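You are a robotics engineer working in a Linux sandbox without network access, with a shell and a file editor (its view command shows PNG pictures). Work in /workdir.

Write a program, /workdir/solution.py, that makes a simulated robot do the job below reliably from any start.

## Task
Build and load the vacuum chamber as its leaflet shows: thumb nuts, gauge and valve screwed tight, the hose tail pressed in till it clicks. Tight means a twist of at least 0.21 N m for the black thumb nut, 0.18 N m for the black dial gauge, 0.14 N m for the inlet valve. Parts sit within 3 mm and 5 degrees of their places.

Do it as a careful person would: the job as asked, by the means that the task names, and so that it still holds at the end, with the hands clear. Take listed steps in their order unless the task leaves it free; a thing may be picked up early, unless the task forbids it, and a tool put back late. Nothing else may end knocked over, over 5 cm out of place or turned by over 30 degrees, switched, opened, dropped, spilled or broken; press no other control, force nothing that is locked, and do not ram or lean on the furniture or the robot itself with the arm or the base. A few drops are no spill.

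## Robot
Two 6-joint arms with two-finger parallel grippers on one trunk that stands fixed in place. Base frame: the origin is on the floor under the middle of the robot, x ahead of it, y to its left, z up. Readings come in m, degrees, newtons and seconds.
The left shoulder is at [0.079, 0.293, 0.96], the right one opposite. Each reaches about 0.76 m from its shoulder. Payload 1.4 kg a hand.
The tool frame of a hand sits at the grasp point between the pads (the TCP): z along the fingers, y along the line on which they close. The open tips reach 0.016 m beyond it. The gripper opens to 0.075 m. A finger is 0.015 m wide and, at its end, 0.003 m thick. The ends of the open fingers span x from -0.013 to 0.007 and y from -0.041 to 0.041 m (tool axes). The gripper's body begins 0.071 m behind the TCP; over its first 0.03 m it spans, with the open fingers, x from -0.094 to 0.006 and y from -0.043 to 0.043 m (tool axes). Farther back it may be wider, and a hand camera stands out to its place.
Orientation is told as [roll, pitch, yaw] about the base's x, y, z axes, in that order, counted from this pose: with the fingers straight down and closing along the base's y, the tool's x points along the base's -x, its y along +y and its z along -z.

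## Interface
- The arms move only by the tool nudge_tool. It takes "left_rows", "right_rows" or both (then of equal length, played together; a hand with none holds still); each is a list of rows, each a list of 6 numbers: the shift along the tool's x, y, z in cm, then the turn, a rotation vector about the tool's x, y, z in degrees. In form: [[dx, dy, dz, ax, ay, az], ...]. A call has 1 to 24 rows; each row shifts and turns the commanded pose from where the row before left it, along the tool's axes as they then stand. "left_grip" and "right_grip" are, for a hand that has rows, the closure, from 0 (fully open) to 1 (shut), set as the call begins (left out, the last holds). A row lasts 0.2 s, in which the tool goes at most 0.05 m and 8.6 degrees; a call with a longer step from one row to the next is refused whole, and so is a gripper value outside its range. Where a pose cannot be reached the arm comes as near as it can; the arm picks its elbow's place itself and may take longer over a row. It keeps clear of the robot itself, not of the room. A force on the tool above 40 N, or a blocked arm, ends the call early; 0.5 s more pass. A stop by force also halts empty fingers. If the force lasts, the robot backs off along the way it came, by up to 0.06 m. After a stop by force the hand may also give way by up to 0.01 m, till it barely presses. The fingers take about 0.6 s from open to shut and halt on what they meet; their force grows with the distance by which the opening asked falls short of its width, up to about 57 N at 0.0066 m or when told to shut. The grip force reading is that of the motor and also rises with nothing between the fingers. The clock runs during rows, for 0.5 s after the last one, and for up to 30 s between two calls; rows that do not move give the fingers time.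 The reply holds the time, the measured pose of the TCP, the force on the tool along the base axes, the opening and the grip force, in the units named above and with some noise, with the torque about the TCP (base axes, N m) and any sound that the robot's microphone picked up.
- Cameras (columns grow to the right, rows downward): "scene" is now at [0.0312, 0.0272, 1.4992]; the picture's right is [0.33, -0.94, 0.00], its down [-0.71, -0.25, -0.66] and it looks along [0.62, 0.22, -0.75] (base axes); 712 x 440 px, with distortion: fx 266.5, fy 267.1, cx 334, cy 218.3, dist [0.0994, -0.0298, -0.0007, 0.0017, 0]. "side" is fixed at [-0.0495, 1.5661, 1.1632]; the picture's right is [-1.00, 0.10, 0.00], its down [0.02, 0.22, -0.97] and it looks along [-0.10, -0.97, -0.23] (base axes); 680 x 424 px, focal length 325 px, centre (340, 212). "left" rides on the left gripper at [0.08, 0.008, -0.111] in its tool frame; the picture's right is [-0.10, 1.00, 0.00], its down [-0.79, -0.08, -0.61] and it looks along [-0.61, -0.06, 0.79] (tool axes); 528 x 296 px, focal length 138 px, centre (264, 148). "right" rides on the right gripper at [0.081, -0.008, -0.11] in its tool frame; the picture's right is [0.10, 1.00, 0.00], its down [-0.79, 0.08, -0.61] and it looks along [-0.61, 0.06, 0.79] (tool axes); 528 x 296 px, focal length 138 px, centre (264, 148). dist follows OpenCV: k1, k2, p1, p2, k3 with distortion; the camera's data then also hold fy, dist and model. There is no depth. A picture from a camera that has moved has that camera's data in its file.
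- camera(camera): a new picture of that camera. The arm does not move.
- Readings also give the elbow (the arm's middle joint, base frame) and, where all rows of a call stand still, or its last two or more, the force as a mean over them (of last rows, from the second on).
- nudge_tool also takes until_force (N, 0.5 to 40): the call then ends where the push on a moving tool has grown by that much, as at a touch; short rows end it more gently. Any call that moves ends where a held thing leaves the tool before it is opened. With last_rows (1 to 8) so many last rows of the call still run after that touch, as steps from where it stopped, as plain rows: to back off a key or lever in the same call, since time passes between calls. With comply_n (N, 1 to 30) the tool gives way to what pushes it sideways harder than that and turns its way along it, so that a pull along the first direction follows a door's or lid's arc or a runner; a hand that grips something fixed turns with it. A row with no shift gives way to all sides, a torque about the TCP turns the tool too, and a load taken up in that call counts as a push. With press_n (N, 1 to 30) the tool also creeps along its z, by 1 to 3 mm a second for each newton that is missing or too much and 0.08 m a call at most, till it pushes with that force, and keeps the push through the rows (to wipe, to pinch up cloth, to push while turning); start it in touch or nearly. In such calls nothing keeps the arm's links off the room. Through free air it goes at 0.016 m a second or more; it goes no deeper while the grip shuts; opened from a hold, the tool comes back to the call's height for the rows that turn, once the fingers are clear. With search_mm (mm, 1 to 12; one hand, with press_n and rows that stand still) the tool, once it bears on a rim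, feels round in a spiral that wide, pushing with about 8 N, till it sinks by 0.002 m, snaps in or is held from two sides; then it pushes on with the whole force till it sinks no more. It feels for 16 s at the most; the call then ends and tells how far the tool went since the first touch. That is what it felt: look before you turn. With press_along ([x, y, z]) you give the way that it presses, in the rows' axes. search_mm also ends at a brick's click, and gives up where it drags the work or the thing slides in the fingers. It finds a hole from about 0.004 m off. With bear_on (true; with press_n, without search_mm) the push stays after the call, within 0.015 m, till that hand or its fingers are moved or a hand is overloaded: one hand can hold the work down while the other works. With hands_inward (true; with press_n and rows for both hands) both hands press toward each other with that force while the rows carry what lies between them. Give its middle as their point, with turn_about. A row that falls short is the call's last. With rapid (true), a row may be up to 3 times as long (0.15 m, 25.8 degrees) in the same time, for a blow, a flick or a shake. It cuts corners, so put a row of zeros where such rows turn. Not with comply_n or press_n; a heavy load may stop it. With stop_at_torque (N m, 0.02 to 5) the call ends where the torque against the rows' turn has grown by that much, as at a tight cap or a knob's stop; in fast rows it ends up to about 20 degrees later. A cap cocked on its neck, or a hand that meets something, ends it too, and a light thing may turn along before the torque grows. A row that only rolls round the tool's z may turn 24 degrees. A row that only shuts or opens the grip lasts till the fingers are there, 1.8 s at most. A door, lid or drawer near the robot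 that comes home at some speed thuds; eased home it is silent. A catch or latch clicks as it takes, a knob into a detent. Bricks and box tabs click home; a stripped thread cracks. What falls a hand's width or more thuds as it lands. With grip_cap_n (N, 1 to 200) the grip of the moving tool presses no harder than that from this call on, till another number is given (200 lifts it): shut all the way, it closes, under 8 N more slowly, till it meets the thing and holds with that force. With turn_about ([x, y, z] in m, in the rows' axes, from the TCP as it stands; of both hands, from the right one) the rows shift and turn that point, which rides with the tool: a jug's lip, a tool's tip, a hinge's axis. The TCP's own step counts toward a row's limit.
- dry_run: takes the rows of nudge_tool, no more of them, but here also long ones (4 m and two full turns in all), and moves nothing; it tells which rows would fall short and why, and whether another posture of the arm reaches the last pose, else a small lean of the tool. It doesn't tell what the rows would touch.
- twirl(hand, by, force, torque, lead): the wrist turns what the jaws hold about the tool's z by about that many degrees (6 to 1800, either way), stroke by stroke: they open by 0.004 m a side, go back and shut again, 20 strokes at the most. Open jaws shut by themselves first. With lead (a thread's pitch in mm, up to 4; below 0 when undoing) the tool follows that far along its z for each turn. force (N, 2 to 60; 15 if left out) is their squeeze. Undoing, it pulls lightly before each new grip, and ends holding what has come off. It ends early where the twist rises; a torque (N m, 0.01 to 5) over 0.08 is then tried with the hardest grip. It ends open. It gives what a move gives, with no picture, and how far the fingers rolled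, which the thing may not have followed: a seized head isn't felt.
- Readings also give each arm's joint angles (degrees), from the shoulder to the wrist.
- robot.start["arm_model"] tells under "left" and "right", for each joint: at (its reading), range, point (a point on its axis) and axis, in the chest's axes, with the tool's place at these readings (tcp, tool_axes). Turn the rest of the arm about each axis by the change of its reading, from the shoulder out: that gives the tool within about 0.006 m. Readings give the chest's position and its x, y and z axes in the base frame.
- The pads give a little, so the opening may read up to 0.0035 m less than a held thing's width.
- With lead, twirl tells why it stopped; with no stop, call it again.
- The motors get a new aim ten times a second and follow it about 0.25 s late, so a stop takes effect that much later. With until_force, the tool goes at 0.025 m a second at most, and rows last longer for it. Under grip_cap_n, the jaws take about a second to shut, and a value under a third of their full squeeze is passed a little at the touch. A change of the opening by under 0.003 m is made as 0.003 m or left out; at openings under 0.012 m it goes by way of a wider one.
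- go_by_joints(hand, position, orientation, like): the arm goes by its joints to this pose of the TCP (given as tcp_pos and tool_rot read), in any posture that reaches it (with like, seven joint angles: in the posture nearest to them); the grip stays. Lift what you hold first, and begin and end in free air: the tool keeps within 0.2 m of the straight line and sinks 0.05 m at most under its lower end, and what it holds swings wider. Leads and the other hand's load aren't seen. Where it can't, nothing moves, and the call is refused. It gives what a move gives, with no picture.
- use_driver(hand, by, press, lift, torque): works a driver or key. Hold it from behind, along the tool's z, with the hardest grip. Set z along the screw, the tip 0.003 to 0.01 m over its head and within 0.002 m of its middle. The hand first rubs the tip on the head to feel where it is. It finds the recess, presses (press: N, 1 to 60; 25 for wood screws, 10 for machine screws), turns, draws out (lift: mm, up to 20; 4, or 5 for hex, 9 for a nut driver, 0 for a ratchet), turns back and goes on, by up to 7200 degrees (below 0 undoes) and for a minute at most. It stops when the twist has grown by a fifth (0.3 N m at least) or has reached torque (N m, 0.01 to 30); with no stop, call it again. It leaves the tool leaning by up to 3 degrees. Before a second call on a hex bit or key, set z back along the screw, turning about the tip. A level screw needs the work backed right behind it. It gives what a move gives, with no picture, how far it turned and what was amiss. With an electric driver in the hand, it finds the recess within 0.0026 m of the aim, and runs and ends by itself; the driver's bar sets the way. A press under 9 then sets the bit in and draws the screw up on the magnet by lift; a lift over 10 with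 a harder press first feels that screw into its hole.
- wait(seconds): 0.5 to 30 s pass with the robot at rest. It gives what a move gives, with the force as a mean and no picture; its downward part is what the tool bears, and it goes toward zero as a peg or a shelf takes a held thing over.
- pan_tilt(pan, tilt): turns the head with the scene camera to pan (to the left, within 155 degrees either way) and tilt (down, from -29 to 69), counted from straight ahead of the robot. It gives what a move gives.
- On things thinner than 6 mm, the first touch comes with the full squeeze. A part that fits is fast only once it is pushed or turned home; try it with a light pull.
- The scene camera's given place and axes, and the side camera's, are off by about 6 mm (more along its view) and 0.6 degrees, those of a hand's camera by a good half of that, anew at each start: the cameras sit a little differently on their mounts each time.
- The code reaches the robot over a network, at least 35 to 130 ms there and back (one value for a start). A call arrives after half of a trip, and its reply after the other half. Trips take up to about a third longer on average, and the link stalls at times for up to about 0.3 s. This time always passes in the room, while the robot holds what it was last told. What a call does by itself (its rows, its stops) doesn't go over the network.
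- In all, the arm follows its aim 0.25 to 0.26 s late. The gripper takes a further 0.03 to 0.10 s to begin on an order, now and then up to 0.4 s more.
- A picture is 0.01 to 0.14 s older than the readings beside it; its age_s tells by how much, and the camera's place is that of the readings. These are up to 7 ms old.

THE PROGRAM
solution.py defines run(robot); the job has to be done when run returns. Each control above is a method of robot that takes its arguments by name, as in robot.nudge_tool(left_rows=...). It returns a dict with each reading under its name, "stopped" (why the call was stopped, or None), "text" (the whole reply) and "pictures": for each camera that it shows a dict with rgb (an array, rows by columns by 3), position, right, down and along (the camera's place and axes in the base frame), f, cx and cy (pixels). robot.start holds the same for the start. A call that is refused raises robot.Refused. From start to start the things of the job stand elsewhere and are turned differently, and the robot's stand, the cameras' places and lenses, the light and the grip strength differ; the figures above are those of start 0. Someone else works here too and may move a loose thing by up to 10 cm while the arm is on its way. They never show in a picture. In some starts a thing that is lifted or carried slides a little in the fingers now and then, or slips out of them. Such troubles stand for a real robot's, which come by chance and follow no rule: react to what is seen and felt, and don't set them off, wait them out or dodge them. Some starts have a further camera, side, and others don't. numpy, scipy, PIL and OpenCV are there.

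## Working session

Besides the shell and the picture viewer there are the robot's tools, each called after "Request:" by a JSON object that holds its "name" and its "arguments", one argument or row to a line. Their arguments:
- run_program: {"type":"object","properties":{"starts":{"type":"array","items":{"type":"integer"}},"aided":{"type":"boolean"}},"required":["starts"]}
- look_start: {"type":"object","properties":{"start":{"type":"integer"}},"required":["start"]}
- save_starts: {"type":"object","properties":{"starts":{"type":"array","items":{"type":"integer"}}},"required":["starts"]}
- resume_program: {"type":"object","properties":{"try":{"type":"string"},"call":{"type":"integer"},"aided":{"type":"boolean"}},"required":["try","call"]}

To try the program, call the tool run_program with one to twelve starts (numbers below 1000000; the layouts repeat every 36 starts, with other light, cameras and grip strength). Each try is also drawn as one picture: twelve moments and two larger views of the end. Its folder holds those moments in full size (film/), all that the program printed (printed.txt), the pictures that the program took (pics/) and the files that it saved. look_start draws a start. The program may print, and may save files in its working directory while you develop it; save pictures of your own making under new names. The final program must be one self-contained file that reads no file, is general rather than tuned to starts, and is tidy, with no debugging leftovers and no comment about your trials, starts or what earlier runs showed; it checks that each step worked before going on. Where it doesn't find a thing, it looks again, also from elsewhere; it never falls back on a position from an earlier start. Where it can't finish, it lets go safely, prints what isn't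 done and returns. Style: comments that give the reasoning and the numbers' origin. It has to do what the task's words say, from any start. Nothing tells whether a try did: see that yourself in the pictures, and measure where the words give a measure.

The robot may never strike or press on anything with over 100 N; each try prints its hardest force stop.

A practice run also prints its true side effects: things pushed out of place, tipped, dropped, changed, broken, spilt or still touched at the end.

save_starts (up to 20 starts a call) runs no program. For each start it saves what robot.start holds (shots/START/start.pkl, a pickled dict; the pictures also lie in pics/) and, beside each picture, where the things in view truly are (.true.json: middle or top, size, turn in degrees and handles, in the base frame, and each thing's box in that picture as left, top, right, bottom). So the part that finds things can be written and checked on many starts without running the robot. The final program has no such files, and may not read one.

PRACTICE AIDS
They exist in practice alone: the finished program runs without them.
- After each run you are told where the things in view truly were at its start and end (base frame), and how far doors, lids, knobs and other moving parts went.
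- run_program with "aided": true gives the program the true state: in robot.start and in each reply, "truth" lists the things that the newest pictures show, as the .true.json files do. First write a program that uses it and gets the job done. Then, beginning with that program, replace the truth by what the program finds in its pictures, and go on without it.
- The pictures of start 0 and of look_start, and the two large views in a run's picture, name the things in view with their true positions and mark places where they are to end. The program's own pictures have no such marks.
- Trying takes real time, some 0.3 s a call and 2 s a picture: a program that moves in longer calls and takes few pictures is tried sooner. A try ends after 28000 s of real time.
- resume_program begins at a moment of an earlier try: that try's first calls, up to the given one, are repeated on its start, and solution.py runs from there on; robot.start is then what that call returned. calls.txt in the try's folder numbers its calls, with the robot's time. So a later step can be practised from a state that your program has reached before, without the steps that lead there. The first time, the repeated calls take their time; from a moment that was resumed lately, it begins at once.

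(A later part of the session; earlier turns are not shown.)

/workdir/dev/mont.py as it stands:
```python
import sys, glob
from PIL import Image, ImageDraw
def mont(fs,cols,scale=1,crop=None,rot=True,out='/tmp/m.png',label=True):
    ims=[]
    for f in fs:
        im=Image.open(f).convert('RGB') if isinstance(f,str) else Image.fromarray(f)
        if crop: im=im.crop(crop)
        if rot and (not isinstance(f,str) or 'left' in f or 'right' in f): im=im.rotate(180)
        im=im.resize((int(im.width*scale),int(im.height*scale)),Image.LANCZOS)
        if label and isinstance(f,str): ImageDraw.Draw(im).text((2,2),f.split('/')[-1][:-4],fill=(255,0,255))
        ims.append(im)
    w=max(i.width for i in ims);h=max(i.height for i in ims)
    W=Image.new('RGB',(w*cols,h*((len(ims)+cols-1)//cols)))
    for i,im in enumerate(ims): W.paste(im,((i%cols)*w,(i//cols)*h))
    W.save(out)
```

Request:
{"name": "run_program", "arguments": {
  "starts": [0,1,3,5,6,7],
  "aided": true
}}

```text
start 0: the program ran to its end; ended at 1221 s after 600 calls; force stops 0; side effects: none; picture: runs/036_start0/film.png
truly, at the start (base frame, m): chamber base middle [0.515, 0.11, 0.82], turned -83.0 degrees; flat black gasket middle [0.462, 0.455, 0.754], turned -86.0 degrees; red rim gasket middle [0.682, 0.48, 0.745], turned -173.0 degrees; clear chamber tube middle [0.613, 0.297, 0.795], turned 98.0 degrees; white blank cradle middle [0.496, 0.261, 0.75], turned -155.0 degrees; steel sinker weight middle [0.4, 0.31, 0.752], turned -95.0 degrees; chamber lid middle [0.621, -0.1, 0.76], turned -80.0 degrees; maple pen blank middle [0.449, -0.217, 0.785], turned -82.0 degrees; maple pen blank middle [0.455, -0.261, 0.785], turned -82.0 degrees; maple pen blank middle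 [0.461, -0.306, 0.785], turned -82.0 degrees; wide steel washer middle [0.363, -0.077, 0.767], turned -82.0 degrees; wide steel washer middle [0.37, -0.133, 0.767], turned -82.0 degrees; wide steel washer middle [0.378, -0.188, 0.767], turned -82.0 degrees; blue sealing ring middle [0.386, -0.244, 0.767], turned -82.0 degrees; blue sealing ring middle [0.393, -0.299, 0.767], turned -82.0 degrees; black thumb nut middle [0.343, 0.351, 0.747], turned 45.0 degrees
truly, at the end (base frame, m): chamber base middle [0.418, 0.079, 0.82], turned -80.0 degrees; flat black gasket middle [0.418, 0.08, 0.755], turned -138.0 degrees; red rim gasket middle [0.682, 0.48, 0.745], turned -173.0 degrees; clear chamber tube middle [0.613, 0.297, 0.795], turned 98.0 degrees; white blank cradle middle [0.415, 0.078, 0.769], turned 106.0 degrees; steel sinker weight middle [0.4, 0.31, 0.752], turned -95.0 degrees; chamber lid middle [0.621, -0.1, 0.76], turned -80.0 degrees; maple pen blank middle [0.443, 0.113, 0.776], turned 17.0 degrees; maple pen blank middle [0.452, 0.092, 0.774], turned 22.0 degrees; maple pen blank middle [0.409, 0.088, 0.794], turned 14.0 degrees; wide steel washer middle [0.363, -0.077, 0.767], turned -82.0 degrees; wide steel washer middle [0.37, -0.133, 0.767], turned -82.0 degrees; wide steel washer middle [0.378, -0.188, 0.767], turned -82.0 degrees; blue sealing ring middle [0.386, -0.244, 0.767], turned -82.0 degrees; blue sealing ring middle [0.393, -0.299, 0.767], turned -82.0 degrees; black thumb nut middle [0.343, 0.351, 0.747], turned 45.0 degrees
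Stopped: neither hand can take the blank. Not done: blank, sinker, tube, red gasket, lid, washer, washer, washer, nut, nut, nut, ring, ring, valve, gauge, tail.

start 1: the program ran to its end; ended at 2833 s after 1676 calls; force stops 0; side effects: vc blank2 on the floor; picture: runs/036_start1/film.png
truly, at the start (base frame, m): chamber base middle [0.426, 0.148, 0.82], turned -89.0 degrees; flat black gasket middle [0.334, 0.484, 0.754], turned -85.0 degrees; red rim gasket middle [0.6, 0.456, 0.745], turned 88.0 degrees; clear chamber tube middle [0.5, 0.309, 0.795], turned -91.0 degrees; white blank cradle middle [0.575, 0.138, 0.75], turned 177.0 degrees; steel sinker weight middle [0.275, 0.343, 0.752], turned 21.0 degrees; chamber lid middle [0.511, -0.138, 0.76], turned -91.0 degrees; maple pen blank middle [0.374, -0.221, 0.785], turned -95.0 degrees; maple pen blank middle [0.37, -0.266, 0.785], turned -95.0 degrees; maple pen blank middle [0.366, -0.311, 0.785], turned -95.0 degrees; wide steel washer middle [0.322, -0.066, 0.767], turned -95.0 degrees; wide steel washer middle [0.317, -0.122, 0.767], turned -95.0 degrees; wide steel washer middle [0.312, -0.178, 0.767], turned -95.0 degrees; blue sealing ring middle [0.307, -0.233, 0.767], turned -95.0 degrees; blue sealing ring middle [0.302, -0.289, 0.767], turned -95.0 degrees; black thumb nut middle [0.551, -0.003, 0.747], turned -97.0 degrees
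truly, at the end (base frame, m): chamber base middle [0.384, 0.068, 0.82], turned -87.0 degrees; flat black gasket middle [0.384, 0.068, 0.755], turned -130.0 degrees; red rim gasket middle [0.6, 0.456, 0.745], turned 88.0 degrees; clear chamber tube middle [0.5, 0.309, 0.795], turned -91.0 degrees; white blank cradle middle [0.379, 0.068, 0.769], turned 95.0 degrees; steel sinker weight middle [0.275, 0.343, 0.752], turned 21.0 degrees; chamber lid middle [0.511, -0.138, 0.76], turned -91.0 degrees; maple pen blank middle [0.415, 0.095, 0.776], turned 18.0 degrees; maple pen blank middle [0.413, 0.072, 0.773], turned 6.0 degrees; maple pen blank middle [0.296, 0.155, 0.01], turned -1.0 degrees; wide steel washer middle [0.322, -0.066, 0.767], turned -95.0 degrees; wide steel washer middle [0.317, -0.122, 0.767], turned -95.0 degrees; wide steel washer middle [0.312, -0.178, 0.767], turned -95.0 degrees; blue sealing ring middle [0.307, -0.233, 0.767], turned -95.0 degrees; blue sealing ring middle [0.302, -0.289, 0.767], turned -95.0 degrees; black thumb nut middle [0.551, -0.003, 0.747], turned -97.0 degrees
 ORDER]
                                  ~~~~~~~~^^^^^^
  File "solution.py", line 2930, in add
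    self.persist(thing, lambda: self.build_in(thing, tighten=kind != "nut"))
    ~~~~~~~~~~~~^^^^^^^^^^^^^^^^^^^^^^^^^^^^^^^^^^^^^^^^^^^^^^^^^^^^^^^^^^^^
  File "solution.py", line 2817, in persist
    self.recover(thing, mishap, thorough=attempt % 2 == 0)
    ~~~~~~~~~~~~^^^^^^^^^^^^^^^^^^^^^^^^^^^^^^^^^^^^^^^^^^
  File "solution.py", line 3013, in _rec
    if MISHAPS[0]>12 or self.link.readings.get('clock',0)>3600: self.finish(); raise RuntimeError('dev limit')
                                                                               ^^^^^^^^^^^^^^^^^^^^^^^^^^^^^^^
RuntimeError: dev limit

start 3: the program ran to its end; ended at 2812 s after 1488 calls; force stops 0; side effects: none; picture: runs/036_start3/film.png
truly, at the start (base frame, m): chamber base middle [0.622, 0.029, 0.82], turned -93.0 degrees; flat black gasket middle [0.493, 0.371, 0.754], turned -104.0 degrees; red rim gasket middle [0.672, 0.371, 0.745], turned 175.0 degrees; clear chamber tube middle [0.583, 0.213, 0.795], turned 100.0 degrees; white blank cradle middle [0.463, 0.177, 0.75], turned -103.0 degrees; steel sinker weight middle [0.393, 0.147, 0.752], turned 111.0 degrees; chamber lid middle [0.653, -0.24, 0.76], turned -96.0 degrees; maple pen blank middle [0.52, -0.322, 0.785], turned -91.0 degrees; maple pen blank middle [0.519, -0.367, 0.785], turned -91.0 degrees; maple pen blank middle [0.518, -0.412, 0.785], turned -91.0 degrees; wide steel washer middle [0.457, -0.17, 0.767], turned -91.0 degrees; wide steel washer middle [0.456, -0.226, 0.767], turned -91.0 degrees; wide steel washer middle [0.455, -0.282, 0.767], turned -91.0 degrees; blue sealing ring middle [0.453, -0.338, 0.767], turned -91.0 degrees; black thumb nut middle [0.449, 0.056, 0.747], turned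 28.0 degrees; black thumb nut middle [0.636, -0.111, 0.747], turned -124.0 degrees
truly, at the end (base frame, m): chamber base middle [0.463, 0.089, 0.82], turned -96.0 degrees; flat black gasket middle [0.463, 0.089, 0.755], turned -153.0 degrees; red rim gasket middle [0.464, 0.09, 0.866], turned 127.0 degrees; clear chamber tube middle [0.464, 0.089, 0.812], turned 82.0 degrees; white blank cradle middle [0.462, 0.088, 0.763], turned -96.0 degrees; steel sinker weight middle [0.461, 0.089, 0.842], turned 85.0 degrees; chamber lid middle [0.476, 0.088, 0.879], turned -96.0 degrees; maple pen blank middle [0.464, 0.111, 0.797], turned -6.0 degrees; maple pen blank middle [0.462, 0.088, 0.797], turned -5.0 degrees; maple pen blank middle [0.459, 0.064, 0.797], turned -6.0 degrees; wide steel washer middle [0.411, 0.038, 0.878], turned -72.0 degrees; blue sealing ring middle [0.466, 0.122, 0.886], turned -45.0 degrees; blue sealing ring middle [0.452, -0.394, 0.767], turned -91.0 degrees; black thumb nut middle [0.421, 0.15, 0.886], turned 85.0 degrees; black thumb nut middle [0.537, 0.082, 0.886], turned 92.0 degrees; black thumb nut middle [0.41, 0.037, 0.886], turned -164.0 degrees
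Stopped: the fingers closed to 29.4 mm on the ring. Not done: ring, ring, valve, gauge, tail.

start 5: the program ran to its end; ended at 3233 s after 1714 calls; force stops 0; side effects: none; picture: runs/036_start5/film.png
truly, at the start (base frame, m): chamber base middle [0.51, 0.017, 0.82], turned -92.0 degrees; flat black gasket middle [0.39, 0.37, 0.754], turned -90.0 degrees; red rim gasket middle [0.639, 0.373, 0.745], turned -82.0 degrees; clear chamber tube middle [0.592, 0.201, 0.795], turned 96.0 degrees; white blank cradle middle [0.364, 0.099, 0.75], turned -137.0 degrees; steel sinker weight middle [0.453, 0.229, 0.752], turned -56.0 degrees; chamber lid middle [0.619, -0.25, 0.76], turned -98.0 degrees; maple pen blank middle [0.46, -0.311, 0.785], turned -90.0 degrees; maple pen blank middle [0.46, -0.356, 0.785], turned -90.0 degrees; maple pen blank middle [0.46, -0.401, 0.785], turned -90.0 degrees; wide steel washer middle [0.394, -0.161, 0.767], turned -90.0 degrees; wide steel washer middle [0.394, -0.217, 0.767], turned -90.0 degrees; wide steel washer middle [0.394, -0.273, 0.767], turned -90.0 degrees; blue sealing ring middle [0.394, -0.329, 0.767], turned -90.0 degrees; blue sealing ring middle [0.394, -0.385, 0.767], turned -90.0 degrees; black thumb nut middle [0.374, -0.005, 0.747], turned -35.0 degrees
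truly, at the end (base frame, m): chamber base middle [0.413, -0.009, 0.82], turned -91.0 degrees; flat black gasket middle [0.413, -0.008, 0.755], turned -122.0 degrees; red rim gasket middle [0.412, -0.009, 0.866], turned -144.0 degrees; clear chamber tube middle [0.413, -0.009, 0.812], turned 65.0 degrees; white blank cradle middle [0.413, -0.009, 0.763], turned 89.0 degrees; steel sinker weight middle [0.411, -0.007, 0.842], turned -90.0 degrees; chamber lid middle [0.425, -0.009, 0.879], turned -91.0 degrees; maple pen blank middle [0.413, 0.015, 0.797], turned 0.0 degrees; maple pen blank middle [0.412, -0.009, 0.797], turned -1.0 degrees; maple pen blank middle [0.412, -0.033, 0.797], turned -1.0 degrees; wide steel washer middle [0.364, -0.065, 0.878], turned -62.0 degrees; black thumb nut middle [0.365, -0.065, 0.886], turned -45.0 degrees; black thumb nut middle [0.366, 0.048, 0.886], turned -165.0 degrees; black thumb nut middle [0.487, -0.01, 0.886], turned -152.0 degrees; black dial gauge middle [0.413, 0.023, 0.917], turned -157.0 degrees; inlet valve middle [0.407, -0.042, 0.905], turned -82.0 degrees
The chamber is built and loaded.

start 6: the program ran to its end; ended at 2830 s after 1408 calls; force stops 0; side effects: none; picture: runs/036_start6/film.png
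truly, at the start (base frame, m): chamber base middle [0.552, 0.057, 0.82], turned -88.0 degrees; flat black gasket middle [0.43, 0.413, 0.754], turned -75.0 degrees; red rim gasket middle [0.704, 0.379, 0.745], turned -173.0 degrees; clear chamber tube middle [0.643, 0.232, 0.795], turned 91.0 degrees; white blank cradle middle [0.533, 0.249, 0.75], turned 71.0 degrees; steel sinker weight middle [0.36, 0.281, 0.752], turned -99.0 degrees; chamber lid middle [0.62, -0.193, 0.76], turned -108.0 degrees; maple pen blank middle [0.466, -0.293, 0.785], turned -84.0 degrees; maple pen blank middle [0.471, -0.338, 0.785], turned -84.0 degrees; maple pen blank middle [0.476, -0.383, 0.785], turned -84.0 degrees; wide steel washer middle [0.384, -0.152, 0.767], turned -84.0 degrees; wide steel washer middle [0.39, -0.207, 0.767], turned -84.0 degrees; wide steel washer middle [0.396, -0.263, 0.767], turned -84.0 degrees; blue sealing ring middle [0.403, -0.319, 0.767], turned -84.0 degrees; blue sealing ring middle [0.409, -0.374, 0.767], turned -84.0 degrees; black thumb nut middle [0.405, 0.174, 0.747], turned 133.0 degrees
truly, at the end (base frame, m): chamber base middle [0.419, -0.013, 0.82], turned -85.0 degrees; flat black gasket middle [0.419, -0.013, 0.755], turned -126.0 degrees; red rim gasket middle [0.419, -0.012, 0.866], turned 131.0 degrees; clear chamber tube middle [0.419, -0.012, 0.812], turned 60.0 degrees; white blank cradle middle [0.419, -0.013, 0.763], turned -84.0 degrees; steel sinker weight middle [0.42, -0.012, 0.842], turned 94.0 degrees; chamber lid middle [0.43, -0.012, 0.879], turned -85.0 degrees; maple pen blank middle [0.417, 0.011, 0.797], turned 6.0 degrees; maple pen blank middle [0.42, -0.013, 0.797], turned 5.0 degrees; maple pen blank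 middle [0.422, -0.037, 0.797], turned 4.0 degrees; wide steel washer middle [0.376, -0.073, 0.878], turned -48.0 degrees; black thumb nut middle [0.492, -0.007, 0.886], turned 68.0 degrees; black thumb nut middle [0.376, -0.074, 0.886], turned -109.0 degrees; black thumb nut middle [0.366, 0.039, 0.886], turned -70.0 degrees; black dial gauge middle [0.415, 0.019, 0.917], turned -156.0 degrees; inlet valve middle [0.417, -0.048, 0.905], turned -56.0 degrees
The chamber is built and loaded.

start 7: the program ran to its end; ended at 2028 s after 792 calls; force stops 0; side effects: vc nut0 is still touched; picture: runs/036_start7/film.png
truly, at the start (base frame, m): chamber base middle [0.584, 0.132, 0.82], turned -92.0 degrees; flat black gasket middle [0.489, 0.457, 0.754], turned -96.0 degrees; red rim gasket middle [0.663, 0.486, 0.745], turned 76.0 degrees; clear chamber tube middle [0.66, 0.34, 0.795], turned -90.0 degrees; white blank cradle middle [0.512, 0.283, 0.75], turned 34.0 degrees; steel sinker weight middle [0.426, 0.284, 0.752], turned 106.0 degrees; chamber lid middle [0.667, -0.13, 0.76], turned -79.0 degrees; maple pen blank middle [0.498, -0.241, 0.785], turned -84.0 degrees; maple pen blank middle [0.503, -0.285, 0.785], turned -84.0 degrees; maple pen blank middle [0.508, -0.33, 0.785], turned -84.0 degrees; wide steel washer middle [0.415, -0.099, 0.767], turned -84.0 degrees; wide steel washer middle [0.422, -0.155, 0.767], turned -84.0 degrees; wide steel washer middle [0.428, -0.21, 0.767], turned -84.0 degrees; blue sealing ring middle [0.434, -0.266, 0.767], turned -84.0 degrees; blue sealing ring middle [0.441, -0.322, 0.767], turned -84.0 degrees; black thumb nut middle [0.428, 0.146, 0.747], turned -154.0 degrees
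truly, at the end (base frame, m): chamber base middle [0.467, 0.08, 0.82], turned -91.0 degrees; flat black gasket middle [0.468, 0.08, 0.755], turned -156.0 degrees; red rim gasket middle [0.468, 0.082, 0.866], turned 26.0 degrees; clear chamber tube middle [0.468, 0.081, 0.812], turned -142.0 degrees; white blank cradle middle [0.467, 0.079, 0.763], turned -91.0 degrees; steel sinker weight middle [0.465, 0.081, 0.842], turned 88.0 degrees; chamber lid middle [0.48, 0.079, 0.879], turned -91.0 degrees; maple pen blank middle [0.468, 0.104, 0.797], turned -1.0 degrees; maple pen blank middle [0.466, 0.08, 0.797], turned -1.0 degrees; maple pen blank middle [0.466, 0.055, 0.797], turned -1.0 degrees; wide steel washer middle [0.418, 0.025, 0.878], turned -63.0 degrees; wide steel washer middle [0.421, 0.137, 0.878], turned -45.0 degrees; wide steel washer middle [0.67, 0.062, 0.741], turned 59.0 degrees; blue sealing ring middle [0.434, -0.266, 0.767], turned -84.0 degrees; blue sealing ring middle [0.44, -0.321, 0.767], turned -84.0 degrees; black thumb nut middle [0.411, -0.062, 0.927], turned -104.0 degrees
Stopped: no clear way for the right arm. Not done: nut, nut, nut, ring, ring, valve, gauge, tail.
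The right hand is not clear: no clear way for the right arm.
```

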